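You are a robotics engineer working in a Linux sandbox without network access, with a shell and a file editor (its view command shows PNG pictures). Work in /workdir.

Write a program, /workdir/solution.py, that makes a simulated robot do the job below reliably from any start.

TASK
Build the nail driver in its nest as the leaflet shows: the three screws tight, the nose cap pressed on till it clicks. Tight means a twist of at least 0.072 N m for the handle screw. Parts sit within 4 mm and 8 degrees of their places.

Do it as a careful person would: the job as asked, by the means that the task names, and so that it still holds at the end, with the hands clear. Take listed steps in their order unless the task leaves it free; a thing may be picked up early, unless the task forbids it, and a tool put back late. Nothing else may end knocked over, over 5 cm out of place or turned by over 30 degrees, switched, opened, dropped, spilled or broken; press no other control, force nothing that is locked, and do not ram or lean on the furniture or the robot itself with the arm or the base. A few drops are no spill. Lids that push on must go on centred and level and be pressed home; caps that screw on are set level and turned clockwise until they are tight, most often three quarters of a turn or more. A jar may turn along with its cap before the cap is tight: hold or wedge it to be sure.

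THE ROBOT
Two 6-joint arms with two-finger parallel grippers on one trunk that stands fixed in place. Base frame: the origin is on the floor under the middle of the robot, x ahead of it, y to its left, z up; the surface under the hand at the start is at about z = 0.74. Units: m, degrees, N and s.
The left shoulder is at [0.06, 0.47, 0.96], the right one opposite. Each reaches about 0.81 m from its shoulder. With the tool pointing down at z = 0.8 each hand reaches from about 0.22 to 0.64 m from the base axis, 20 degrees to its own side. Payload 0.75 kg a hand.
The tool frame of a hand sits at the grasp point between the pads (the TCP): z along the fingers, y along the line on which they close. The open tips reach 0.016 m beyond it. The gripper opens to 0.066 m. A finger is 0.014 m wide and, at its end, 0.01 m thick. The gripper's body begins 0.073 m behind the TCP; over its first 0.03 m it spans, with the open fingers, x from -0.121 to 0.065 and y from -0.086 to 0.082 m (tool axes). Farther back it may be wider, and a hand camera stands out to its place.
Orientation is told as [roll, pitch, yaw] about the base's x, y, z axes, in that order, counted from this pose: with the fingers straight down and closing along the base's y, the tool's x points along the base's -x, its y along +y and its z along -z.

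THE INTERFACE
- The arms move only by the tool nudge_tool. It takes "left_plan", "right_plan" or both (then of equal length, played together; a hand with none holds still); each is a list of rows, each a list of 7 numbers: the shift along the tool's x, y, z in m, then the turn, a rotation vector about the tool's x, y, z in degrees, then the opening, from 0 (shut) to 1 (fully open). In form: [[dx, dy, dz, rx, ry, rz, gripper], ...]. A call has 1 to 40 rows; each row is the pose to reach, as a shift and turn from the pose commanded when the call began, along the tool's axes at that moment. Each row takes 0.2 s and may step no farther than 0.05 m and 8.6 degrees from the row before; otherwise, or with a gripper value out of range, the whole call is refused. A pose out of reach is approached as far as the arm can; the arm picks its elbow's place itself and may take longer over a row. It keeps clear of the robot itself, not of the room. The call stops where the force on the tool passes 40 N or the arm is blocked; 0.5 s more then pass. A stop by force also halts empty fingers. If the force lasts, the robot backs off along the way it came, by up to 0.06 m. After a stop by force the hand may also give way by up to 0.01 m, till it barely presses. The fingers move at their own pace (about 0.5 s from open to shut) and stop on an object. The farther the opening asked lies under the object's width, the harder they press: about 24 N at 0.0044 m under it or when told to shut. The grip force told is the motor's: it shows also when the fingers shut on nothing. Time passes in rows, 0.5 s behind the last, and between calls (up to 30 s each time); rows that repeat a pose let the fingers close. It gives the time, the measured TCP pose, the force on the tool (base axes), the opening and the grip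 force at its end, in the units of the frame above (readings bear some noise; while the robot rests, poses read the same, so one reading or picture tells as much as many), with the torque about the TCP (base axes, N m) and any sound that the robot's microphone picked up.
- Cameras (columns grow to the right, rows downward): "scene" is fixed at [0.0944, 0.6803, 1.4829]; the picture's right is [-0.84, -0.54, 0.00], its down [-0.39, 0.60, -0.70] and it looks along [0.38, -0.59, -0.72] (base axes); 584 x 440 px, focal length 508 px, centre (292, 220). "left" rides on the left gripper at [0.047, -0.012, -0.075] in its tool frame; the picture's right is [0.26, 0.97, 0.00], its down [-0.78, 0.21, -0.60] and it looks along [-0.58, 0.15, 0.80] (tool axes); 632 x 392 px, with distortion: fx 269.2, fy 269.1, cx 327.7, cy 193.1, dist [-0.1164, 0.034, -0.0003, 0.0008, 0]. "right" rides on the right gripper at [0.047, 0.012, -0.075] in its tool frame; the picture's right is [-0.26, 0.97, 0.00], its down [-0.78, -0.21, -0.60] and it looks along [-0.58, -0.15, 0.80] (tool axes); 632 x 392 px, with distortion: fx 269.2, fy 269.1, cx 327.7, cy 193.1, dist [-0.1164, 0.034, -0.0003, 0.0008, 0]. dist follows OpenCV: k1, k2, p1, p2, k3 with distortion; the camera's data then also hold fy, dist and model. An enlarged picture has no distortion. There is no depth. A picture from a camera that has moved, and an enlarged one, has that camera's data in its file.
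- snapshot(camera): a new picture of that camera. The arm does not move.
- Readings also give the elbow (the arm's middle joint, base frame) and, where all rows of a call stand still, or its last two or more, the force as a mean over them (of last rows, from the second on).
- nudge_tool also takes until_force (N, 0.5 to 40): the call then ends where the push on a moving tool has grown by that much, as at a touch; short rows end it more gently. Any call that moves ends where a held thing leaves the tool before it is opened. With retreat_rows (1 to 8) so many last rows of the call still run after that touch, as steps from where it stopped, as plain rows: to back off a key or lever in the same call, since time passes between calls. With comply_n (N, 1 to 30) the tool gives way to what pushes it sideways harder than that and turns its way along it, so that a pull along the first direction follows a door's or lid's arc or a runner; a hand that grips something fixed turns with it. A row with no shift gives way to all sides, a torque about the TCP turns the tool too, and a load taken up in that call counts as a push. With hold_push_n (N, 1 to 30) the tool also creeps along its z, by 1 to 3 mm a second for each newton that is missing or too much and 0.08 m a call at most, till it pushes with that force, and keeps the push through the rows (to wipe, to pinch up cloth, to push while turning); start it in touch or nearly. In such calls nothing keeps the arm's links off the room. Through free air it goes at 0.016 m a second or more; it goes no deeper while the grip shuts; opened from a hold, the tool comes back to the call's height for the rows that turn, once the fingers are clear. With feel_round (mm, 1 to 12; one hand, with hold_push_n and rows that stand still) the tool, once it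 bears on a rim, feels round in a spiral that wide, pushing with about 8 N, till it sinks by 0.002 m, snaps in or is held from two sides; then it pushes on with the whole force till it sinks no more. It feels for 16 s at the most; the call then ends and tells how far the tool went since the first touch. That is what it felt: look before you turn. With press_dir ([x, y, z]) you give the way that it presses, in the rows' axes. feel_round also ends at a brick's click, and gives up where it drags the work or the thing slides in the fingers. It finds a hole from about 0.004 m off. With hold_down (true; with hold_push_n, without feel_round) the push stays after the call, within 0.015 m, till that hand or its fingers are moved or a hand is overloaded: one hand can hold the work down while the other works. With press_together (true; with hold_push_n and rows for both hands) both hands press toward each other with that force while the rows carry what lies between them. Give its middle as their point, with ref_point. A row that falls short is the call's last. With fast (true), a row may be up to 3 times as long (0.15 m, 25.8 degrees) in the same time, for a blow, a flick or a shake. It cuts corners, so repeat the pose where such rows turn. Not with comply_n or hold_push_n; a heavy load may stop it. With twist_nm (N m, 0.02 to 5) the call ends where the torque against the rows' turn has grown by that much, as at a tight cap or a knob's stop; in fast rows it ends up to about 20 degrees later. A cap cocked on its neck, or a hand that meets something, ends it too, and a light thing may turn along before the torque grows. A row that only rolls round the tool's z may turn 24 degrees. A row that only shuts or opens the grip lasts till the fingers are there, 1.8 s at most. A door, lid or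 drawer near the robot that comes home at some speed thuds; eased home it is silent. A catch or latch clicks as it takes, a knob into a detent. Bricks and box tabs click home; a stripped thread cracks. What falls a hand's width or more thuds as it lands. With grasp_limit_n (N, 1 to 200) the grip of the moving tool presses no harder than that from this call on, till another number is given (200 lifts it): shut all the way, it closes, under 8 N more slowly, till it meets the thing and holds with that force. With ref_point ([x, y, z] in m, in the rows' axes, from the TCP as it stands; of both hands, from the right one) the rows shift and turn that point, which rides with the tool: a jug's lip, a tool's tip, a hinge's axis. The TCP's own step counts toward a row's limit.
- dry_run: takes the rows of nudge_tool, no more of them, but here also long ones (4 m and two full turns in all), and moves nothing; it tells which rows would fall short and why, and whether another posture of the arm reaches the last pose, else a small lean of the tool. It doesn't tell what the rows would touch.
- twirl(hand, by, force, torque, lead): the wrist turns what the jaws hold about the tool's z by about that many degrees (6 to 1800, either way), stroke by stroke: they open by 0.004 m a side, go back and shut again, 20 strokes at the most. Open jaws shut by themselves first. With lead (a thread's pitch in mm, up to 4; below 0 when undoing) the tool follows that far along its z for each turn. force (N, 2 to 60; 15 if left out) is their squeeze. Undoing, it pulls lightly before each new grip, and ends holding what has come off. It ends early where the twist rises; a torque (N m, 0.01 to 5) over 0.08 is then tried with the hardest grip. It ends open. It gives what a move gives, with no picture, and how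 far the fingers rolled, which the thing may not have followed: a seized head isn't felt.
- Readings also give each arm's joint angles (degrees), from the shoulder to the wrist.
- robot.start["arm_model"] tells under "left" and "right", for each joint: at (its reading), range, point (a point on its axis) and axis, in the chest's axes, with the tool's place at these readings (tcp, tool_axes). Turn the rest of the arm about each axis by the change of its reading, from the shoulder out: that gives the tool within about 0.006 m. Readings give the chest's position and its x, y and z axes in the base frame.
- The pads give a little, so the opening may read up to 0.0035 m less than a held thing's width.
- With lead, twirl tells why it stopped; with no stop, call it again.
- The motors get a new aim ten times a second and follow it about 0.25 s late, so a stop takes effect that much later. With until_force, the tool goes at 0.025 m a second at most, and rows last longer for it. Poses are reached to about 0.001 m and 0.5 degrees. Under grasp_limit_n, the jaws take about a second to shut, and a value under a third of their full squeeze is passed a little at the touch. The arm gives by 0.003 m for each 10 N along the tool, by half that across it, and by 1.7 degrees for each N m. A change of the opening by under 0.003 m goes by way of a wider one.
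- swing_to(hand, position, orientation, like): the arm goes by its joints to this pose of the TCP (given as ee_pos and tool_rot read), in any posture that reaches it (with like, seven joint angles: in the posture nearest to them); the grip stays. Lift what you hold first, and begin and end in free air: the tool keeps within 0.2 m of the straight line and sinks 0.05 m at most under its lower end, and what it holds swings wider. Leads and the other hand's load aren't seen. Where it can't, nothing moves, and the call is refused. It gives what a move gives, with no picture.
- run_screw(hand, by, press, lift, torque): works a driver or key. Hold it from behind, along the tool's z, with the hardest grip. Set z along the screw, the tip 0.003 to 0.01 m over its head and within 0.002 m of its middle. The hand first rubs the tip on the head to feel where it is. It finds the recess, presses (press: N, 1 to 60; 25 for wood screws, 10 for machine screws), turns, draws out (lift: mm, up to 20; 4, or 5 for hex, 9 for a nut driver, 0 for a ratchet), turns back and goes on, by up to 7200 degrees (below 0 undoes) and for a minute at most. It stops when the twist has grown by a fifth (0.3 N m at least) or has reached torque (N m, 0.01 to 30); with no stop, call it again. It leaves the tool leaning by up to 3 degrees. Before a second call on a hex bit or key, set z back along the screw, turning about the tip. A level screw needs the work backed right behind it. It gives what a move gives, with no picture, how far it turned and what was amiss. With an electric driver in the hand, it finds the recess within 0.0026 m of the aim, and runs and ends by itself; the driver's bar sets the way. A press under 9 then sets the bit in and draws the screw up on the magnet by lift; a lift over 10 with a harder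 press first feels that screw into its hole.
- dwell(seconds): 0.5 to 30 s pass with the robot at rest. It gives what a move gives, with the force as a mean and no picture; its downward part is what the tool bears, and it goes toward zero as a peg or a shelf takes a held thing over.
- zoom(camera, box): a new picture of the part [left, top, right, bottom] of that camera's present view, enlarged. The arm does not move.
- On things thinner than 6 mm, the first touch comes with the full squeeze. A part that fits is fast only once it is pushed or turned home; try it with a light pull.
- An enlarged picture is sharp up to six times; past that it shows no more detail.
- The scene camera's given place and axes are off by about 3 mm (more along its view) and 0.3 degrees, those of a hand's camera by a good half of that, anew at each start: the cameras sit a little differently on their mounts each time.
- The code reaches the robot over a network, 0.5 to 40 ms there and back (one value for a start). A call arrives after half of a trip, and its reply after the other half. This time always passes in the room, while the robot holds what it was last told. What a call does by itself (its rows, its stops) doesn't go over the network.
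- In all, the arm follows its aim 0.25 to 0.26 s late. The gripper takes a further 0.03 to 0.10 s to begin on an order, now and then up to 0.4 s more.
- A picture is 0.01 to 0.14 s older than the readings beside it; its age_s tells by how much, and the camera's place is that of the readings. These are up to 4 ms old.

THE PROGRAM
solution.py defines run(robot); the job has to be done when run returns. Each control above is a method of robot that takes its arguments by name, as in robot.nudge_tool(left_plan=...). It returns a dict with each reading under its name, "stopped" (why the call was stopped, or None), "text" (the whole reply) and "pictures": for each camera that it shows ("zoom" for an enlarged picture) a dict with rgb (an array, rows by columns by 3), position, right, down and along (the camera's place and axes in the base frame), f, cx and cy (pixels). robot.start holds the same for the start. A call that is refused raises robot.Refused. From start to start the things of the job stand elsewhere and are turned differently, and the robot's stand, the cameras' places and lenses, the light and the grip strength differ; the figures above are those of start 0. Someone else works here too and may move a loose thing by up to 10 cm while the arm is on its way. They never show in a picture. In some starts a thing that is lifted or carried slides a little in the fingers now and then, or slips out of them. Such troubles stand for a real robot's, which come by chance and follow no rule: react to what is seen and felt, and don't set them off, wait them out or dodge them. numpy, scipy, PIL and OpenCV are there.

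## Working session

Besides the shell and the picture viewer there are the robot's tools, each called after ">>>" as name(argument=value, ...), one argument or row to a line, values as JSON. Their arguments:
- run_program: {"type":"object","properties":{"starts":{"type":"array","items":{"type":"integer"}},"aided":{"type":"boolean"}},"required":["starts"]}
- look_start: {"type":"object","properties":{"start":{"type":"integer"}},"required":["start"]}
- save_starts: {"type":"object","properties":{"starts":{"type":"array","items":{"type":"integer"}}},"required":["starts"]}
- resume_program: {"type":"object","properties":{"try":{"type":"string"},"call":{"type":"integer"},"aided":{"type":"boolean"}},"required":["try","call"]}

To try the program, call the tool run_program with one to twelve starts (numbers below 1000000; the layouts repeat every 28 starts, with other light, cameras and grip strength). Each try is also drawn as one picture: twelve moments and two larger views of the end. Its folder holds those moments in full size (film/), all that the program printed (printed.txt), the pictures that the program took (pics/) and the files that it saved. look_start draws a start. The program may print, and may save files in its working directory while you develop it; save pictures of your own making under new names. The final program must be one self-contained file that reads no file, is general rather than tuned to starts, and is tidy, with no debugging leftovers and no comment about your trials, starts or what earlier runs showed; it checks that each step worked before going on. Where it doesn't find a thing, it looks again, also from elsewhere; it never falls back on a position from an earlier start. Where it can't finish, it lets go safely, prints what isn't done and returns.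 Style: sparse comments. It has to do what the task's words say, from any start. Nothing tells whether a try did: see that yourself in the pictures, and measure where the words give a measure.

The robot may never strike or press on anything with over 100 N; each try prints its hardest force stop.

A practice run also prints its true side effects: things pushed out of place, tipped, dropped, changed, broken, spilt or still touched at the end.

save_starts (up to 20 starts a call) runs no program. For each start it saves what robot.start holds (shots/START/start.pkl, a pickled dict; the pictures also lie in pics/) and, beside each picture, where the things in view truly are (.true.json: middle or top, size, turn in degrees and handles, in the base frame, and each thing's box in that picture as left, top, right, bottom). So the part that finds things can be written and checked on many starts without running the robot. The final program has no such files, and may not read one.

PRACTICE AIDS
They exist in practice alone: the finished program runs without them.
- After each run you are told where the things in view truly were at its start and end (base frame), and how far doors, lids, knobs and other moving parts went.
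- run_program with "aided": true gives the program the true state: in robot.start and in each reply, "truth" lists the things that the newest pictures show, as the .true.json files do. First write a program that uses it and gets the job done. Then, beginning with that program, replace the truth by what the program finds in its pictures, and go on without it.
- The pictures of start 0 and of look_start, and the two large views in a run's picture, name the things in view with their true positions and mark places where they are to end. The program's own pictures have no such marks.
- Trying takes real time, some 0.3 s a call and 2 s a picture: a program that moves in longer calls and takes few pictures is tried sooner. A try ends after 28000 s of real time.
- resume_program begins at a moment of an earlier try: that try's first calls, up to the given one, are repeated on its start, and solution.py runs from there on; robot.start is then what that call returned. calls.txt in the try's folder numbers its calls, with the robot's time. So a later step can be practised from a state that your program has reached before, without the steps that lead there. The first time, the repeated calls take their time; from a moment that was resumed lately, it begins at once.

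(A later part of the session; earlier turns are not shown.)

```bash
cd /workdir && cat src/d_arm.py src/e_parts.py
```

```text
# ---------------------------------------------------------------- arms

UPPER, FORE, HAND, SPAN = np.array([0.06, 0, 0.3]), 0.3, 0.2, 66.0
STRETCH = 0.598
LOWEST = np.array([-170, -100, 5, -170, 12, -170]) * DEG
HIGHEST = np.array([170, 69, 172, 170, 122, 170]) * DEG
GIVE = np.array([0.2, 0.4, 0.22, 1.4, 0.6, 3.3])
NOTICED = np.array([0.05, 0.06, 0.1, 0.15, 0.12, 0.25]) * DEG
DOWN = np.diag([-1.0, 1, -1])


TIP = np.array([2.9, 0, 17.15])


def fingers(width):
    solids = []
    for s in (-1, 1):
        def cut(z, xs, ys):
            return [(x, s * (width / 2 + y), z) for x in xs for y in ys]
        solids += [Solid(cut(TIP[2], (-2.06, 7.93), (0.1, 1.94)) + cut(-20, (-15, 15.5), (3.6, 17.9)), DARK),
                   Solid(cut(-19, (-15, 15.5), (3, 17.9)) + cut(-38, (-22, 22), (4, 24))
                         + cut(-47, (-26, 29), (5, 24)) + cut(-73, (-26, 29), (5, 24)))]
    return Shape(solids)


PALM = Shape([block((-22, 22), (-86, 86), (-103, -72)), block((20, 66), (-24, 24), (-94, -69)),
              Solid([(x, y, z) for x, z in ((-106, -94), (-121, -118), (-80, -142), (-30, -135), (-30, -85))
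                     for y in (-26, 26)]),
              block((-34, 34), (-34, 34), (-235, -100))])
FINGER_POINTS = np.vstack([s.cloud(step * MM) for s, step in zip(fingers(0).solids, (2, 6, 2, 6))])
PALM_POINTS = PALM.cloud(12)
OPEN = fingers(SPAN)
HAND_POINTS = np.vstack([PALM.cloud(22), OPEN.cloud(15)])
FOREARM_POINTS = Shape([block((-30, 30), (-30, 30), (-200, 30))]).cloud(15)


class Lost(Failed):
    """A part is not where it was thought to be, or has left the fingers."""


class Blocked(Failed):
    """An arm cannot get to where it is wanted."""


class Arm:
    """One arm. Its joints sag and stick, so each command leads the wanted angles by a learned amount."""

    def __init__(self, robot, name):
        self.robot, self.name = robot, name
        self.side = s = 1 if name == 'right' else -1
        self.shoulder = np.array([0.06, -s * 0.47, 0.96])
        axes = np.array([[-s * .2562, .9666, 0], [-.7756, -s * .2058, -.5966], [-.5767, -s * .1527, .8025]])
        self.mount = frame(rot(rotvec(axes.T)), (0.0471, s * 0.0126, -0.075))
        self.offsets = np.zeros(6)
        self.learned = np.zeros((3, 6))
        self.opening, self.load, self.clicked = SPAN, 0.0, False
        self.held = self.hold = self.held_width = None
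        self.read(robot.start)
        self.aim, self.adrift = self.angles, True

    def read(self, reply):
        self.angles = np.delete(reply[self.name + '_joint angles'], 2) * DEG
        self.width = reply[self.name + '_grip_width'] / MM
        return reply

    @property
    def joints(self):
        return self.angles + self.offsets

    @property
    def pose(self):
        return self.forward(self.joints)

    def links(self, q):
        waist = rot(Z * self.side * q[0])
        fore = waist @ rot(Y * (q[1] + q[2]))
        return waist @ rot(Y * q[1]), fore, fore @ rot(Z * self.side * q[3]) @ rot(Y * q[4]) @ rot(Z * self.side * q[5])

    def forward(self, q):
        upper, fore, tool = self.links(q)
        return frame(tool, self.shoulder + upper @ UPPER + FORE * fore[:, 2] + HAND * tool[:, 2])

    def forearm(self, T):
        return frame(self.links(self.inverse(T))[1], T[:3, 3] - HAND * T[:3, 2])

    def body(self, T):
        """Points on the hand, the forearm and what is held."""
        return np.vstack([apply(T, HAND_POINTS), apply(self.forearm(T), FOREARM_POINTS)]
                         + ([apply(T @ self.hold, self.held.points)] if self.held else []))

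    def stretch(self, T):
        return norm(T[..., :3, 3] - HAND * T[..., :3, 2] - self.shoulder, axis=-1)

    def inverse(self, T):
        """The joint angles for a pose, or for the nearest one within reach."""
        wrist = T[:3, 3] - HAND * T[:3, 2] - self.shoulder
        upper, bend = norm(UPPER), np.arctan2(UPPER[0], UPPER[2])
        elbow = np.arccos((min(norm(wrist), STRETCH + 0.003) ** 2 - upper ** 2 - FORE ** 2) / (2 * upper * FORE))
        lift = np.arccos(unit(wrist)[2]) - np.arctan2(FORE * np.sin(elbow), upper + FORE * np.cos(elbow)) - bend
        waist = np.arctan2(wrist[1], wrist[0])
        M = (rot(Z * waist) @ rot(Y * (lift + elbow + bend))).T @ T[:3, :3]
        return np.array([self.side * waist, lift, elbow + bend, self.side * np.arctan2(M[1, 2], M[0, 2]),
                         np.arccos(np.clip(M[2, 2], -1, 1)), self.side * np.arctan2(M[2, 1], -M[2, 0])])

    def reaches(self, T, margin=0, beyond=0.0):
        wrist = T[:3, 3] - HAND * T[:3, 2]
        if not 0.25 < self.stretch(T) < STRETCH + beyond or (wrist[0] < 0.2 - 3 * beyond and abs(wrist[1]) < 0.35):
            return False
        q = self.inverse(T) - self.offsets
        return bool((np.minimum(q - LOWEST, HIGHEST - q) > margin * DEG * np.array([1, 0.2, 1, 1, 1, 1])).all())

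    def strain(self, T):
        """How awkward tool poses are; infinite out of reach."""
        stretch, lean = self.stretch(T), np.arccos(np.clip(-T[..., 2, 2], -1, 1)) / DEG
        cost = (lean / 35) ** 2 + (np.maximum(stretch - 0.555, 0) / 0.02) ** 2
        return np.where((stretch < STRETCH - 0.007) & (lean < 75), cost, np.inf)

    def lead(self, q, way, force=np.zeros(3)):
        """How far the command must lie beyond the joints to move them this way (0: to stay) against a force."""
        upper, fore, tool = self.links(q)
        axes = np.array([self.side * Z, upper[:, 1], upper[:, 1], self.side * fore[:, 2],
                         fore @ rot(Z * self.side * q[3]) @ Y, self.side * tool[:, 2]])
        levers = HAND * tool[:, 2] + np.outer([1, 1, 1, 0, 0, 0], FORE * fore[:, 2])
        levers[:2] += upper @ UPPER
        torque = np.sum(axes * np.cross(levers, force + self.load * Z), axis=1)
        out = np.sin(q[1] + 0.2) - 0.7
        sag = np.r_[0, -1.42 - 1.1 * out, -0.25, 0.5 * axes[3:] @ np.cross(tool[:, 2], Z)]
        friction = np.array([0.16, 1.2 + 0.6 * out, 0.5, 0.17, 0.3, 0.3])
        return (sag + way * friction + GIVE * torque) * DEG + self.learned[np.int32(way), np.arange(6)]

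    def settle(self):
        """Makes the commanded pose known again, without moving."""
        aim = self.angles + self.lead(self.joints, np.zeros(6))
        T = self.forward(aim)
        try:
            reply = self.read(self.robot.swing_to(
                hand=self.name, position=T[:3, 3].tolist(),
                orientation=Rotation.from_matrix(T[:3, :3] @ DOWN).as_euler('xyz', degrees=True).tolist()))
        except self.robot.Refused as refusal:
            log('REFUSED', refusal)
            return
        self.aim, self.adrift = (self.angles, True) if reply['stopped'] else (aim, False)

    def steps(self, a, b):
        """Joint angles from a to b, in steps that are short enough for rows."""
        d = untwist(inv(self.forward(a)) @ self.forward(b))
        n = int(max(norm(d[:3]) / 0.045, norm(d[3:]) / (7.8 * DEG))) + 1
        if n == 1:
            return [b]
        points = np.linspace(a, b, n + 1)
        return sum((self.steps(*pair) for pair in zip(points, points[1:])), [])

    def play(self, aims, **options):
        """Sends commanded joint angles."""
        start, steps = self.pose, sum((self.steps(*pair) for pair in zip([self.aim, *aims], aims)), [])
        for first in range(0, len(steps), 40):
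            back = inv(self.forward(self.aim))
            rows = [untwist(back @ self.forward(q)) for q in steps[first:first + 40]]
            plan = [[*d[:3], *d[3:] / DEG, self.opening / SPAN] for d in rows]
            reply = self.read(self.robot.nudge_tool(**{self.name + '_plan': plan}, **options))
            self.aim = steps[first:first + 40][-1]
            self.clicked |= 'snap' in reply['text'] or 'click' in reply['text']
            if reply['stopped'] or 'out of reach' in reply['text'] or 'would meet' in reply['text']:
                log('STOP', reply['stopped'], '%.3f' % self.stretch(self.pose), said(reply))
                self.aim, self.adrift = self.angles, True
                break
        if self.held and self.width < self.held_width - 3:
            part, self.held, self.load = self.held, None, 0.0
            part.trail = np.array([apply(T @ self.hold, part.shape.middle) for T in (start, self.pose)])
            raise Lost(part)
        return reply

    def follow(self, path, free=True, force=None, seconds=0.4):
        """Moves along a list of joint angles, ends with a push if asked, and rests with the joints unstrained."""
        aims, way, anchor = [], np.zeros(6), self.joints
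        for q in path:
            moved = abs(q - anchor) > NOTICED
            way = np.where(moved, np.sign(q - anchor), way)
            if not aims:
                aims.append(anchor + self.lead(anchor, way))
            anchor = np.where(moved, q, anchor)
            aims.append(q + self.lead(q, way))
        if force is not None:
            aims += [q + self.lead(q, way, force * t) for t in (0.25, 0.5, 0.75, 1)]
        aims += aims[-1:] * round(seconds / 0.2) + [q + self.lead(q, np.zeros(6))]
        reply = self.play(np.array(aims) - self.offsets)
        if free and self.adrift:
            self.settle()
        elif free:
            miss = np.clip(q - self.joints, -0.5 * DEG, 0.5 * DEG) * abs(way)
            self.learned[np.int32(way), np.arange(6)] += 0.25 * miss
            self.learned[0] = self.learned[1:].mean(axis=0)
        return reply

    def straight(self, goal, step=0.012, start=None):
        start = self.pose if start is None else start
        move, spin = goal[:3, 3] - start[:3, 3], rotvec(goal[:3, :3] @ start[:3, :3].T)
        n = int(max(norm(move) / step, norm(spin) / (5 * DEG))) + 1
        return [self.inverse(frame(rot(spin * t) @ start[:3, :3], start[:3, 3] + move * t))
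                for t in np.arange(1, n + 1) / n]

    def sweep(self, goal, start=None):
        """A path by the joints, with the hand's height changing evenly."""
        start = self.pose if start is None else start
        a, b = self.inverse(start), self.inverse(goal)
        n = int(max(norm(goal[:3, 3] - start[:3, 3]) / 0.03, abs(b - a).max() / (6 * DEG))) + 1
        path = []
        for t in np.arange(1, n + 1) / n:
            T = self.forward(a + (b - a) * t)
            T[2, 3] = max(T[2, 3], start[2, 3] + (goal[2, 3] - start[2, 3]) * t)
            path.append(self.inverse(T))
        return path

    def miss(self, goal):
        """How far, in mm, the fingertips or the held part's leading point are from where this pose puts them."""
        point = apply(self.hold, self.held.lead) if self.held else TIP * MM
        return (apply(goal, point) - apply(self.pose, point)) / MM

    def go(self, goal, within=np.inf, step=0.012):
        """Goes straight through free air to a pose, and corrects until it is `within` so many mm."""
        for _ in range(5):
            if not self.follow(self.straight(goal, step))['stopped'] and norm(self.miss(goal) * (1, 1, 0.6)) < within:
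                break

    def feel(self, goal, step=0.004):
        """Goes slowly toward a pose, as far as what it meets lets it."""
        self.follow(self.straight(goal, step), False)

    def rub(self, goal, axis, radius):
        """Circles round a pose, across an axis, so that what is held can slip into its place."""
        ring = np.vstack([circle(np.zeros(3), radius * MM, axis, 8)] * 2)[:11]
        self.follow([self.inverse(frame(p=p) @ goal) for p in (*ring, np.zeros(3))], False)

    def push(self, goal, force, seconds):
        """Goes to a pose, presses on what the hand meets there, and eases off again."""
        return self.follow([self.inverse(goal)], False, force, seconds)

    def grip(self, opening, **options):
        self.opening = float(np.clip(opening, 0, SPAN))
        return self.play([self.aim] * 3, **options)

    def take(self, part, hold):
        self.held, self.hold, self.held_width, self.load = part, hold, self.width, part.weight
        self.clicked = False

    def let_go(self, gap):
        self.held, self.load = None, 0.0
        self.grip(self.held_width + 2 + gap)

    def picture(self, box):
        return self.robot.zoom(camera=self.name, box=[int(v) for v in box])['pictures']['zoom']

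# ---------------------------------------------------------------- the things
# The nest's frame: x from the handle's rear to its nose, z up from the plate, the grip toward -y.

HALF = 17
HOLES = [(9.3, -6), (132.1, -28), (25.3, -93.8)]
PEGS = [(9.3, 10), (117, -28)]
PINS = [(-5.4, 0), (30, 25.4), (120, 25.4), (155.4, 14.5), (155.4, -14.5), (85, -25.4), (3.6, -86), (46.4, -86)]
BOLTS = [(85, -105.5), (186.4, -105.5), (186.4, -51.5)]
POCKETS = [(41.1, 61.8), (66, 74.7), (79, 105.7), (109.8, 132.1), (136.3, 143)]
NEST = Shape([block((-17, 202.7), (-121.9, 36.1), (-1.2, -0.9), GREY), block((186.5, 199), (-15.5, 15.5), (0, 13))]
             + [lathe([(0, 4.8), (7, 4.8), (11.3, 2.9)], DARK, Z, (x, y, 0)) for x, y in PINS]
             + [lathe([(0, 7), (4, 7)], None, Z, (x, y, 0)) for x, y in BOLTS], surfaces=1)
BOARD = Shape([block((-120, 120), (-56, 56), (0, 8), ANY)]
              + [block((x - 5, x + 5), (14, 41), (8, 18)) for x in (-100, -24)]
              + [block((x - a, x + a), (y - b, y + b), (8, 10.4)) for x, y, a, b in (
                  (-83, -32, 22, 10), (-4, -32, 18, 10), (51, -32, 7, 11), (96, -32, 6, 8), (87, 27.5, 17, 11))], surfaces=1)
SOCKETS = [(-48, 0), (-8, 0), (32, 0)]
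STAND = Shape([block((-74.7, 74.7), (-24, 24), (0, 21), ANY)], [Rim(circle((*at, 21.5), 3), look=DARK) for at in SOCKETS])
RACK = Shape([block((-38, 38), (-34.5, 126.5), (-6, 60), ANY),
              lathe([(86, 12), (169, 15), (175, 14), (183, 10)], GOLD, Z, (0, 90, 0))])
LEAFLET = Shape([Solid([(x, y, z) for x, z in ((-1, 0), (154, 280), (200, 0)) for y in (-210, 210)])],
                [Rim([(45, 210, 85), (0, 210, 5), (0, -210, 5), (45, -210, 85)], (-.87, 0, .5), GREY, False)])


def shell(height, bevels):
    return [slab(xs, ys, (0, height), radii, bevels, RED) for xs, ys, radii in (
        ((0, 149.7), (-19.9, 19.9), (5.5, 4.5, 4.5, 5.5)), ((9, 41), (-104.7, 0), (7.3, 7.3, 0, 0)),
        ((109.7, 140.7), (-36.8, 0), (6.2, 6.2, 0, 0)))]


def pegged_half():
    sides = [[(18.2, 0), (18.2, 11.2), (32.9, 11.2), (32.9, 9.2), (41.1, 9.2)]]
    sides += [[(a, 9.2), (a, 16.8), (b, 16.8), (b, 9.2)] for a, b in POCKETS]
    lines = [np.array(line)[::-s] * (1, s) for line in sides for s in (1, -1)]
    slot = np.array([(41, 10.4), (37.9, 10.4), (37.9, 16.8), (29.1, 16.8), (29.1, 4.8), (12, 4.8)])
    lines.append(np.vstack([slot, slot[::-1] * (1, -1)]) + (0, -39.9))
    lines.append([(12.2, -83.6), (37.9, -83.6), (37.9, -59.9), (12.2, -59.9), (12.2, -83.6)])
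    rims = [Rim(level(line, HALF), look=DARK, closed=False) for line in lines]
    rims += [Rim(circle((*at, HALF), 2.7), look=DARK) for at in HOLES]
    pegs = [lathe([(HALF, 2.4), (HALF + 5, 2)], None, Z, (*at, 0)) for at in PEGS]
    return Shape(shell(HALF, (3, 0)) + pegs, rims)


CLOSED = Shape(shell(2 * HALF, (3, 3)), [Rim(circle((*at, 2 * HALF), 3.1), look=DARK) for at in HOLES])
HEAD = Shape([lathe([(0, 4.4), (2.6, 4.4), (4, 3.5)], METAL, Z)], [Rim(circle((0, 0, 4), 2.9))])
RESTING, RECESS = 4.6, 2.0


def rod(look, *steps):
    """A turned part from (start, end, radius) steps."""
    return Shape([lathe([(a, r - 0.7), (a + 0.7, r), (b - 0.7, r), (b, r - 0.7)], look) for a, b, r in steps])


# A grasp's skew is how the part turns as the fingers shut on it.
STRAIGHT = np.eye(4)
Grasp = namedtuple('Grasp', 'pose width cost skew', defaults=[STRAIGHT])


def pinches(at, across, width, depth, cost=0.0, leans=range(-45, 46, 5)):
    """Grasps round a point, with the fingers' lowest corner `depth` mm below it."""
    grasps = []
    for y, lean in itertools.product((across, -across), leans):
        R = rot(y * lean * DEG) @ np.c_[np.cross(Z, y), y, -Z]
        slope = -R[2, 0]
        along = np.clip(7 * slope, -3.5, 3.5)
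        p = at - R @ (TIP + along * X) - Z * (depth - slope * (5 * np.sign(slope) - along))
        grasps.append(Grasp(frame(R, p * MM), width, cost))
    return grasps


class Thing:
    """Something on the table; its pose is None while unknown."""

    def __init__(self, name, shape):
        self.name, self.shape, self.pose = name, shape, None
        self.relief = None, []

    @property
    def middle(self):
        return apply(self.pose, self.shape.middle)


class Part(Thing):
    """A loose part. It belongs at `home`, gets there by `route` (mm along the nest and up) and may fall `drop` mm.

    It looks alike when turned about `axis`, if it has one.
    """

    def __init__(self, name, shape, home, grasps, route, drop=1.0, axis=None, weight=0.0, cradle=None):
        super().__init__(name, shape)
        self.home, self.grasps, self.route, self.drop = shift(*home), grasps, route, drop
        self.axis, self.weight, self.cradle, self.spares = axis, weight, cradle, list(grasps)
        self.spins = self.plays = np.array([np.eye(4)] if axis is None else [turn(axis, a) for a in range(0, 360, 5)])
        self.points, self.lead = shape.cloud(6), shape.middle
        self.fitted, self.cradled, self.sought, self.trail = False, cradle is not None, False, None
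        self.look = next((s.look for s in shape.solids if s.look), DARK)
        self.rests, self.room, self.sway, self.tight = [(np.eye(4), range(0, 360, 12))], (-3.5, 3.5), 4, False
        self.slack, self.rubs = (3, (1.5, 2.5, 3.5)) if axis is None else (4.5, ())


def make_parts():
    def half(name, shape, z):
        grasps = pinches((58, 0, HALF), Y, 40, 10) + pinches((70, 0, HALF), Y, 40, 10, 0.1)
        grasps += pinches((98, 0, HALF), Y, 40, 10, 0.6) + pinches((25, -66, HALF), X, 32, 10, 1.5)
        grasps += pinches((125, -8.5, HALF), Y, 57, 10, 3) + pinches((25, -98, HALF), X, 32, 10, 3)
        part = Part(name, shape, (0, 0, z), grasps, [(0, 16), (0, 0)], weight=0.7)
        part.slack = 1.3
        for a in (-24, -12, 12, 24):
            skew = shift(64) @ turn(Z, a) @ shift(-64)
            part.spares += [g._replace(skew=skew) for g in pinches((64, 0, HALF), Y, 40, 10, 1 + abs(a) / 24)]
        return part

    def round_part(name, shape, home, width, holds, route, drop, cradle, weight=0.0):
        grasps = sum((pinches((x, 0, 0), Y, width, depth, cost) for x, depth, cost in holds), [])
        return Part(name, shape, (*home, HALF), grasps, route, drop, X, weight, shift(*cradle))

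    drilled = Shape(shell(HALF, (0, 3)), [Rim(circle((*at, HALF), 3.1), look=DARK) for at in HOLES])
    buffer = Shape([lathe([(-7, 9.8), (-5.8, 11), (5.8, 11), (7, 9.8)], METAL)])
    tee = [(11.1, 9.6), (-5.7, 9.6), (-5.7, 15.5), (-11.8, 15.5)]
    button = Shape([slab((-12, -5.5), (-15.7, 15.7), (-7, 7), [0.8] * 4, (0.5, 0.5), BLACK),
                    slab((-8, 11.3), (-9.8, 9.8), (-7, 7), [0.8] * 4, (0.5, 0.5), BLACK)],
                   [Rim([(x, s * y, s * 7) for x, y in tee + [(x, -y) for x, y in tee[::-1]]], s * Z, BLACK) for s in (1, -1)])
    screw = Shape([lathe([(-24.9, 1.7), (-24.1, 2.3), (0, 2.3)], CHROME, Z), Solid(HEAD.corners / MM, CHROME)], HEAD.rims)
    cap = Shape([lathe([(-17, 10.7), (-16.7, 11), (15.7, 11), (17, 9.7)], CHROME)],
                [Rim(circle((x, 0, 0), r, X), s * X, CHROME) for x, r, s in ((-17, 8.5, -1), (-8.2, 11, -1), (-9.2, 11, 1), (17, 4.5, 1))])
    cross = np.vstack([apply(turn(Z, a), [(5.1, -1.2, 220), (5.1, 1.2, 220), (1.2, 1.2, 220)]) for a in (0, 90, 180, 270)])
    pads = [Rim([(s * 20.7, s * y, z) for y, z in ((-12.9, 126), (12.9, 126), (12.9, 190), (-12.9, 190))], s * X, PAD)
            for s in (1, -1)]
    driver = Shape([slab((-20.7, 20.7), (-20.7, 20.7), (112.3, 220), [6.4] * 4, (5.6, 5.6), GREEN),
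                    block((-3.6, 3.6), (-30.5, -10), (98.5, 105.5), RED), block((-3.6, 3.6), (10, 21), (98.5, 105.5)),
                    lathe([(86, 7), (94, 14.2), (112.3, 14.2)], DARK, Z), lathe([(0, 1), (7, 3), (86, 3.4)], None, Z)],
                   [Rim(cross, look=LIGHT), *pads])
    screw_grasps = pinches((0, 0, 1), Y, 9, 4, 0, range(-45, 1, 5))
    screw_grasps += [Grasp(turn(Y, -90) @ g.pose, 9, 1.0) for g in pinches((1, 0, 0), Y, 9, 3, 0, (30, 35, 40)) if g.pose[0, 2] < 0]
    parts = [
        half('pegged half', pegged_half(), 0),
        round_part('tube', rod(METAL, (-67.5, 24, 8.5), (-55.7, -50.1, 12.9), (0, 67.5, 6.8)), (192.5, 0), 17,
               [(-18, 5, 0), (-12, 5, 0.1), (0, 5, 0.5), (14, 5, 1)], [(0, 14), (0, 0)], 2, (-37.5, 27.5, 22), 1.3),
        round_part('buffer', buffer, (25.5, 0), 22, [(0, 2, 0)], [(2, 13), (2, 7), (-1, 7), (-0.5, 2)], 6.5, (51, -32, 19)),
        round_part('ram', rod(GOLD, (-26.5, 17.4, 8.75), (0, 26.5, 3.8)), (97, 0), 17.5,
               [(-6, 3, 0), (-11, 3, 0.6), (-1, 3, 0.6)], [(-3.5, 12), (-3.5, 0)], 6, (-78, -32, 17), 0.9),
        round_part('ram spring', Coil(36.4, 7.8, 1, 7), (51.3, 0), 18,
               [(-2, 3, 0), (-8, 3, 0.5), (4, 3, 0.5)], [(0, 21), (0, 0)], 6, (-4, -32, 17)),
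        round_part('button spring', Coil(16, 3.95, 0.55, 6), (20.8, -39.9), 9, [(0, 1, 0)], [(2, 10), (2, 3.5)], 5, (96, -32, 12.5)),
        Part('button', button, (42.8, -39.9, HALF),
             pinches((5, 0, 7), Y, 20, 6) + pinches((3, 0, 7), Y, 20, 5, 0.2) + pinches((-9, 0, 7), Y, 32, 5, 0.6),
             [(7, 15), (7, 8.5), (0, 8.5), (0, 0)], 2),
        half('drilled half', drilled, HALF),
        *[Part('screw', screw, (*at, 2 * HALF), screw_grasps, [(0, 28), (0, 21.5), (0, 11)], 12, Z) for at in HOLES],
        round_part('cap', cap, (254, 0), 22, [(4, 4, 0), (0, 4, 0.3)], [(31, 0), (16, 0)], 0, (87, 27.5, 19)),
        Part('driver', driver, (0, 0, 0), pinches((0, 0, 142), Y, 41, 4, 0, (60, 65, 70)), [], weight=2.5),
    ]
    cap = parts[-2]
    cap.lead, cap.slack, cap.rubs, cap.sway, cap.room, cap.look = -17 * MM * X, 3, (1.5, 2.5, 3.5), 1.2, (-3, 19), METAL
    for part in parts[2], parts[4], parts[5]:
        part.plays = np.concatenate([part.spins, turn(Z, 180) @ part.spins])
    for part, length in (parts[2], 14), (parts[3], 53), (cap, 34):
        part.spares += pinches((0, 0, 0), X, length, 3, 1, [0])
    parts[2].rests += [(turn(Y, 90), [0])]
    cap.rests += [(turn(Y, a), [0]) for a in (90, -90)]
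    parts[7].route = [(0, 16), (0, 7), (0, 0)]
    parts[3].room, parts[4].room, parts[5].room = (-9, 13), (-4, 13), (-3.5, 7)
    parts[6].spares += pinches((-0.3, 0, 7), X, 23.3, 8, 0.3)
    parts[-1].plays, parts[-1].lead = parts[-3].spins, np.zeros(3)
    for part in parts:
        if part.name == 'screw':
            part.lead, part.slack = -25 * MM * Z, 3
            part.rests = [(np.eye(4), [0]), (turn(Y, 85.5), range(0, 360, 20))]
    return parts
```

```bash
cd /workdir && cat src/j_hands.py
```

```text
# ---------------------------------------------------------------- moving parts

TIPS = frame(p=TIP * MM)


class Handler(Searcher):
    """Picks parts up and sets them in place, by sight."""

    def drift(self, view, anchors):
        """The correction of the hand's pose that the things in view ask for, and the camera's covariance after it."""
        camera, cov = view.pose, spread(2.5, 0.6)
        for things, reach in ((anchors, 9), (anchors[1:], 1))[:len(anchors)]:
            first = things[0]
            group, T = Group([(t.shape, inv(first.pose) @ t.pose) for t in things]), inv(camera) @ first.pose
            prior = carried(T, cov) + loose(group, first.pose, 0.3, 0.15)
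            seen, seen_cov, share = view.track(group, [view.pose @ T], prior, reach)
            show(view, Thing(first.name, group), seen, share)
            if share > 0.45:
                T = inv(view.pose) @ seen
                camera, cov = first.pose @ inv(T), carried(inv(T), seen_cov)
        return camera @ inv(view.pose), cov

    def watch(self, arm, part, pose, anchors, margin):
        """A view of a part, with the drift of that camera's hand and its covariance."""
        points, lead = apply(pose, part.shape.corners), apply(pose, part.lead)
        if part is self.driver:
            drift = self.drift(self.view(arm, lead[None], 45), anchors) if anchors else (np.eye(4), spread(2.5, 0.6))
            return self.view(arm, points[points[:, 2] > lead[2] + 0.08], 15), *drift
        if part is self.cap and anchors:
            points, margin = np.vstack([points, apply(self.halves[0].pose, np.array([125, 0, HALF]) * MM)]), 20
        elif arm is self.watcher:
            points = points[norm(points - lead, axis=1) < 0.1]
        view = self.view(arm, points, margin)
        return view, *self.drift(view, anchors)

    def locate(self, arm, anchors=(), doubt=1.0):
        """Updates how the part lies in the fingers; gives the correction of the hand's pose."""
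        part, hand = arm.held, arm.pose
        own, drift, own_cov = self.watch(arm, part, hand @ arm.hold, anchors, 30)
        if self.watcher:
            side, side_drift, side_cov = self.watch(self.watcher, part, hand @ arm.hold, anchors, 35)
            there = inv(side_drift) @ drift
        fits = []
        for pivot, doubt, cost in ((0, doubt, 0), (0, 2, 0.07), *[(a, 1, 0.12) for a in part.sway * np.array([-3, 3, -6, 6])]):
            pose, *poses = [hand @ TIPS @ turn(Y, pivot + a * doubt * part.sway) @ inv(TIPS) @ arm.hold for a in (0, -1, 1, -2, 2)]
            cov = carried(inv(TIPS) @ arm.hold, spread(np.array([2, 0.5, 2]) * doubt, np.array([1.5, part.sway, 1.5]) * doubt))
            seen, seen_cov, share = own.track(part.shape, [pose, *poses], cov, 3 * doubt)
            shares = [share]
            if share > 0.45:
                pose, cov = seen, 2 * seen_cov
            true = drift @ pose
            if self.watcher:
                both = cov + carried(inv(own.pose) @ pose, own_cov)
                total = both + carried(inv(side.pose) @ there @ pose, side_cov)
                seen, _, share = side.track(part.shape, [there @ pose], total, 1 + 3 * doubt)
                shares.append(share)
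                if share > 0.45:
                    pull = np.linalg.solve(total, untwist(inv(there @ pose) @ seen))
                    pose, true = pose @ twist(cov @ pull), true @ twist(both @ pull)
            fits.append((np.mean(shares) - cost, pose, true, shares))
            if min(shares) - cost > 0.58:
                break
        _, pose, true, shares = max(fits, key=lambda fit: fit[0])
        show(own, part, pose, shares[0])
        if self.watcher: show(side, part, inv(side_drift) @ true, shares[1])
        DEV['held'] = np.array(shares), untwist(inv(hand @ TIPS) @ pose @ inv(arm.hold) @ TIPS) / U6
        arm.hold = inv(hand) @ pose
        return true @ inv(pose)

    def sight(self, arm, part):
        """Takes a close look at a part that is about to be picked; None if it is not there."""
        view = self.view(arm, apply(part.pose, part.shape.corners), 45 if part.cradled else 25)
        if part.cradled:
            drift = self.drift(view, [self.board])[0]
            poses, reach = [inv(drift) @ part.pose], 3
            cov = spread([1, 0.7, 0.5], [0.1, 0.5, 0.7])
        else:
            poses, reach = turned(part.shape, part.pose, (0, -5, 5)), 8
            cov = loose(part.shape, part.pose, 4, 4) + unsure(view, part.pose, 0.7, 0.2)
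        seen, _, share = view.track(part.shape, poses, cov, reach)
        show(view, part, seen, share)
        log('sight', part.name, '%.2f' % share, untwist(inv(part.pose) @ seen) / U6)
        return seen if share > 0.4 else None

    def pick(self, part, move, lift=25):
        """Takes hold of a part and lifts it; gives the pose in which it lay."""
        arm, grasp, stance = move.arm, move.grasp, move.pick
        terrain, way, opening = self.terrain(), way_out(stance.tool), grasp.width + 2 * stance.gap
        height = next((h for h in range(35, 200, 5) if terrain.flight_lift(arm, raised(stance.tool, h, way), opening) < 0), 200)
        self.travel(arm, raised(stance.tool, height, way), opening)
        seen = self.sight(arm, part)
        if seen is None:
            raise Lost(part)
        pose = rested(part.shape, part.pose, seen)
        tool = raised(pose @ stance.spin @ grasp.pose, stance.lift)
        arm.go(raised(tool, 16, way), 1.2)
        if part.name == 'button spring' or (part is self.ram and not lift):
            arm.go(raised(tool, 3.5, way), 0.8)
            arm.grip(grasp.width + 4.5)
            arm.feel(raised(tool, -4.5), 0.003)
        else:
            arm.go(tool, 1.2, 0.005)
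        miss = arm.miss(tool)
        arm.grip(0)
        log('pick miss', miss, 'width %.1f' % arm.width)
        if part.cradled and arm.width > grasp.width + 2:
            arm.grip(arm.width + 4)
            arm.go(raised(arm.pose, 2.5), 1.2)
            arm.grip(0)
            log('pick again', arm.miss(tool), 'width %.1f' % arm.width)
        if not grasp.width - 5 < arm.width < grasp.width + 2:
            arm.grip(max(opening, arm.width + 4))
            arm.go(raised(tool, height, way))
            raise Lost(part)
        hold = inv(arm.pose) @ pose @ stance.spin
        hold = shift(y=-(hold @ grasp.pose)[1, 3] / MM) @ hold
        arm.take(part, hold)
        part.pose, part.cradled = None, False
        if lift:
            arm.go(raised(arm.pose, lift))
        if lift and part.name != 'screw':
            self.locate(arm)
            log('lifted', *DEV['held'])
        return pose

    def align(self, arm, target, anchors, back, within=0.9):
        """Brings the held part to a pose by sight; gives the way from true poses to the hand's own there."""
        terrain = self.terrain()
        for _ in range(5):
            tool = back @ target @ inv(arm.hold)
            if not arm.reaches(tool, -2, 0.004) or terrain.body_lift(arm, tool, terrain.near) > 8:
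                raise Blocked('the %s lies too askew in the fingers' % arm.held.name)
            arm.go(tool, within)
            back = inv(self.locate(arm, anchors, 0.5))
            miss = arm.miss(back @ target @ inv(arm.hold))
            log('align', miss @ self.nest.pose[:3, :3], *DEV['held'])
            if norm(miss * (1, 1, 0.4)) < within:
                break
        return back

    def release(self, arm, pose, gap=3):
        part, way = arm.held, way_out(arm.pose)
        arm.let_go(gap)
        part.pose = pose
        if self.watcher: show(self.view(self.watcher, apply(pose, part.shape.corners), 35), part, pose, arm.width)
        arm.go(raised(arm.pose, 35, way), step=0.007)

    def advance(self, arm, target, anchors, back, way, slack):
        """Moves the held part on to a pose, and eases it in if it catches; gives how many mm short it stays."""
        part = arm.held
        arm.feel(back @ target @ inv(arm.hold))
        for radius in (*part.rubs, None):
            back = inv(self.locate(arm, anchors, 0.7))
            short = (apply(arm.pose @ arm.hold, part.shape.corners) - apply(back @ target, part.shape.corners)) @ way / MM
            log('step', radius, arm.miss(back @ target @ inv(arm.hold)) @ self.nest.pose[:3, :3], 'high %.1f %.1f' % (short.min(), short.max()), *DEV['held'], off(part))
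            if short.max() < slack or radius is None:
                return short, back
            tool = raised(back @ target, -3, way) @ inv(arm.hold)
            if short.max() < 3.7 and part in self.halves:
                arm.push(tool, -2 * radius * way, 0.6)
            else:
                arm.rub(tool, way, radius)

    def insert(self, arm, route, anchors, way):
        """Takes the held part along a route, starting over where it stays caught; tells whether it got to the end."""
        part, back = arm.held, inv(self.locate(arm, anchors))
        log('over', self.watcher and self.watcher.name, *DEV['held'])
        for _ in range(6):
            back = self.align(arm, route[0], anchors, back, 1.6 if 'ram' in part.name else 0.9)
            for target in route[1:]:
                slack = part.slack if target is route[-1] else max(part.slack, 3)
                short, back = self.advance(arm, target, anchors, back, way, slack)
                if short.max() > slack:
                    arm.go(raised(arm.pose, (route[0] - target)[:3, 3] @ way / MM - short.min(), way))
                    break
            else:
                return True
        return False

    def set_down(self, part, move, pose):
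        """Stands the held part on a level place."""
        arm, pose = move.arm, pose @ move.places[0].spin
        tools = [raised(pose, h) @ inv(arm.hold) for h in (20, 0, 40)]
        self.travel(arm, tools[0])
        with self.watching(arm, apply(pose, part.lead) + np.outer((12, 25), Z * MM), tools):
            if self.watcher or part.name != 'screw':
                self.locate(arm)
                log('set down', *DEV['held'])
            arm.go(raised(pose, 5) @ inv(arm.hold), 1.0)
            arm.feel(raised(pose, -1.5) @ inv(arm.hold), 0.002)
            log('set down', arm.miss(pose @ inv(arm.hold)))
            self.release(arm, rested(part.shape, pose, arm.pose @ arm.hold))

    def check(self, views, part):
        """Where a part that was let go lies, in its place or on top of it; None if it is not seen."""
        middle, home, fits = frame(p=part.shape.middle), self.base(part).pose @ part.home, []
        drifts = [self.drift(view, self.anchors(part)) for view in views]
        places = [np.clip(self.offset(part, part.pose)[0], *part.room), *range(round(part.room[0] / 8) * 8, int(part.room[1]) + 4, 8)]
        guesses = [(home @ shift(x), spread([3, 1, 1], 2), 0) for x in places] + [(part.pose, spread(2, 4), 0.07)]
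        for up, tilt in [(8, 0 * X)] + [(6, a * s) for a in np.eye(3) for s in (-14, 14)]:
            guesses.append((raised(home @ shift(places[0]) @ middle @ turn(tilt, 1) @ inv(middle), up), spread(2, 5), 0.1))
        for k, (pose, cov, cost) in enumerate(guesses):
            cov, shares = carried(inv(middle), cov), []
            for view, (drift, camera_cov) in zip(views, drifts):
                prior = cov + carried(inv(view.pose) @ inv(drift) @ pose, camera_cov)
                seen, seen_cov, share = view.track(part.shape, [inv(drift) @ pose], prior, 5 if not any(s > 0.45 for s in shares) else 3)
                shares.append(share)
                if share > 0.45:
                    pose, cov = drift @ seen, 2 * seen_cov
            fits.append((np.mean(shares) - cost, pose, shares, k))
            if min(shares) > 0.65 and not cost and part is not self.cap:
                break
        _, pose, shares, k = max(fits, key=lambda fit: fit[0])
        for v, d, s in zip(views, drifts, shares): show(v, part, inv(d[0]) @ pose, s)
        log('check', part.name, k, np.array(shares), np.array([f[0] for f in fits]), self.offset(part, pose), off(part))
        return pose if max(shares) > 0.5 else None

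    def base(self, part):
        return self.nest if part is self.halves[0] else self.halves[0]

    def anchors(self, part):
        """The things by which the cameras take their bearings at a part's place."""
        return self.parts[:2] if part is self.cap else list(dict.fromkeys([self.nest, self.base(part)]))

    def offset(self, part, pose):
        """How far, in mm along the axes of the work, a part at this pose is from its place."""
        return (apply(inv(self.base(part).pose) @ pose, part.shape.middle) - apply(part.home, part.shape.middle)) / MM

    def astray(self, part, pose):
        """Whether a part that is seen at a pose is out of its place."""
        axes = np.eye(3) if part.axis is None else [part.axis]
        x, y, z = self.offset(part, pose)
        tilt = max(angle(pose[:3, :3] @ axis, self.nest.pose[:3, :3] @ axis) for axis in axes)
        tilt = min(tilt, 180 - tilt) if len(part.plays) > len(part.spins) else tilt
        high, askew = (2, 3) if part in self.halves else (3.3, 9)
        return not part.room[0] < x < part.room[1] or abs(y) > 3.5 or z > high or tilt > askew

    def glance(self, arm, part):
        """A view of a part that lies in its place or near it."""
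        if part.name == 'screw':
            return self.view(arm, (self.halves[0].pose @ part.home)[None, :3, 3], 40)
        return self.view(arm, apply(part.pose, part.shape.corners), 60 if part is self.cap else 35)

    def rise(self, view, screw):
        """How many mm a screw's head stands over its seat; None if it is not seen over its hole."""
        half, fits = self.halves[0], []
        seat = half.pose @ screw.home
        view.blockers = [blocker for blocker in view.blockers if blocker[0] is not screw.shape]
        drift, camera_cov = self.drift(view, [self.nest, half])
        for height in np.arange(0, 11, 2.5):
            pose = inv(drift) @ raised(seat, height)
            cov = spread([0.5, 0.5, 1.5], 1) + carried(inv(view.pose) @ pose, camera_cov)
            seen, _, share = view.track(HEAD, [pose], cov, 1.5)
            fits.append((share, (inv(seat) @ drift @ seen)[:3, 3] / MM, seen))
        share, place, seen = max(fits, key=lambda fit: fit[0])
        show(view, Thing('head', HEAD), seen, share)
        log('rise', '%.2f' % share, place, off(screw))
        return place[2] if share > 0.5 and norm(place[:2]) < 2 else None
```

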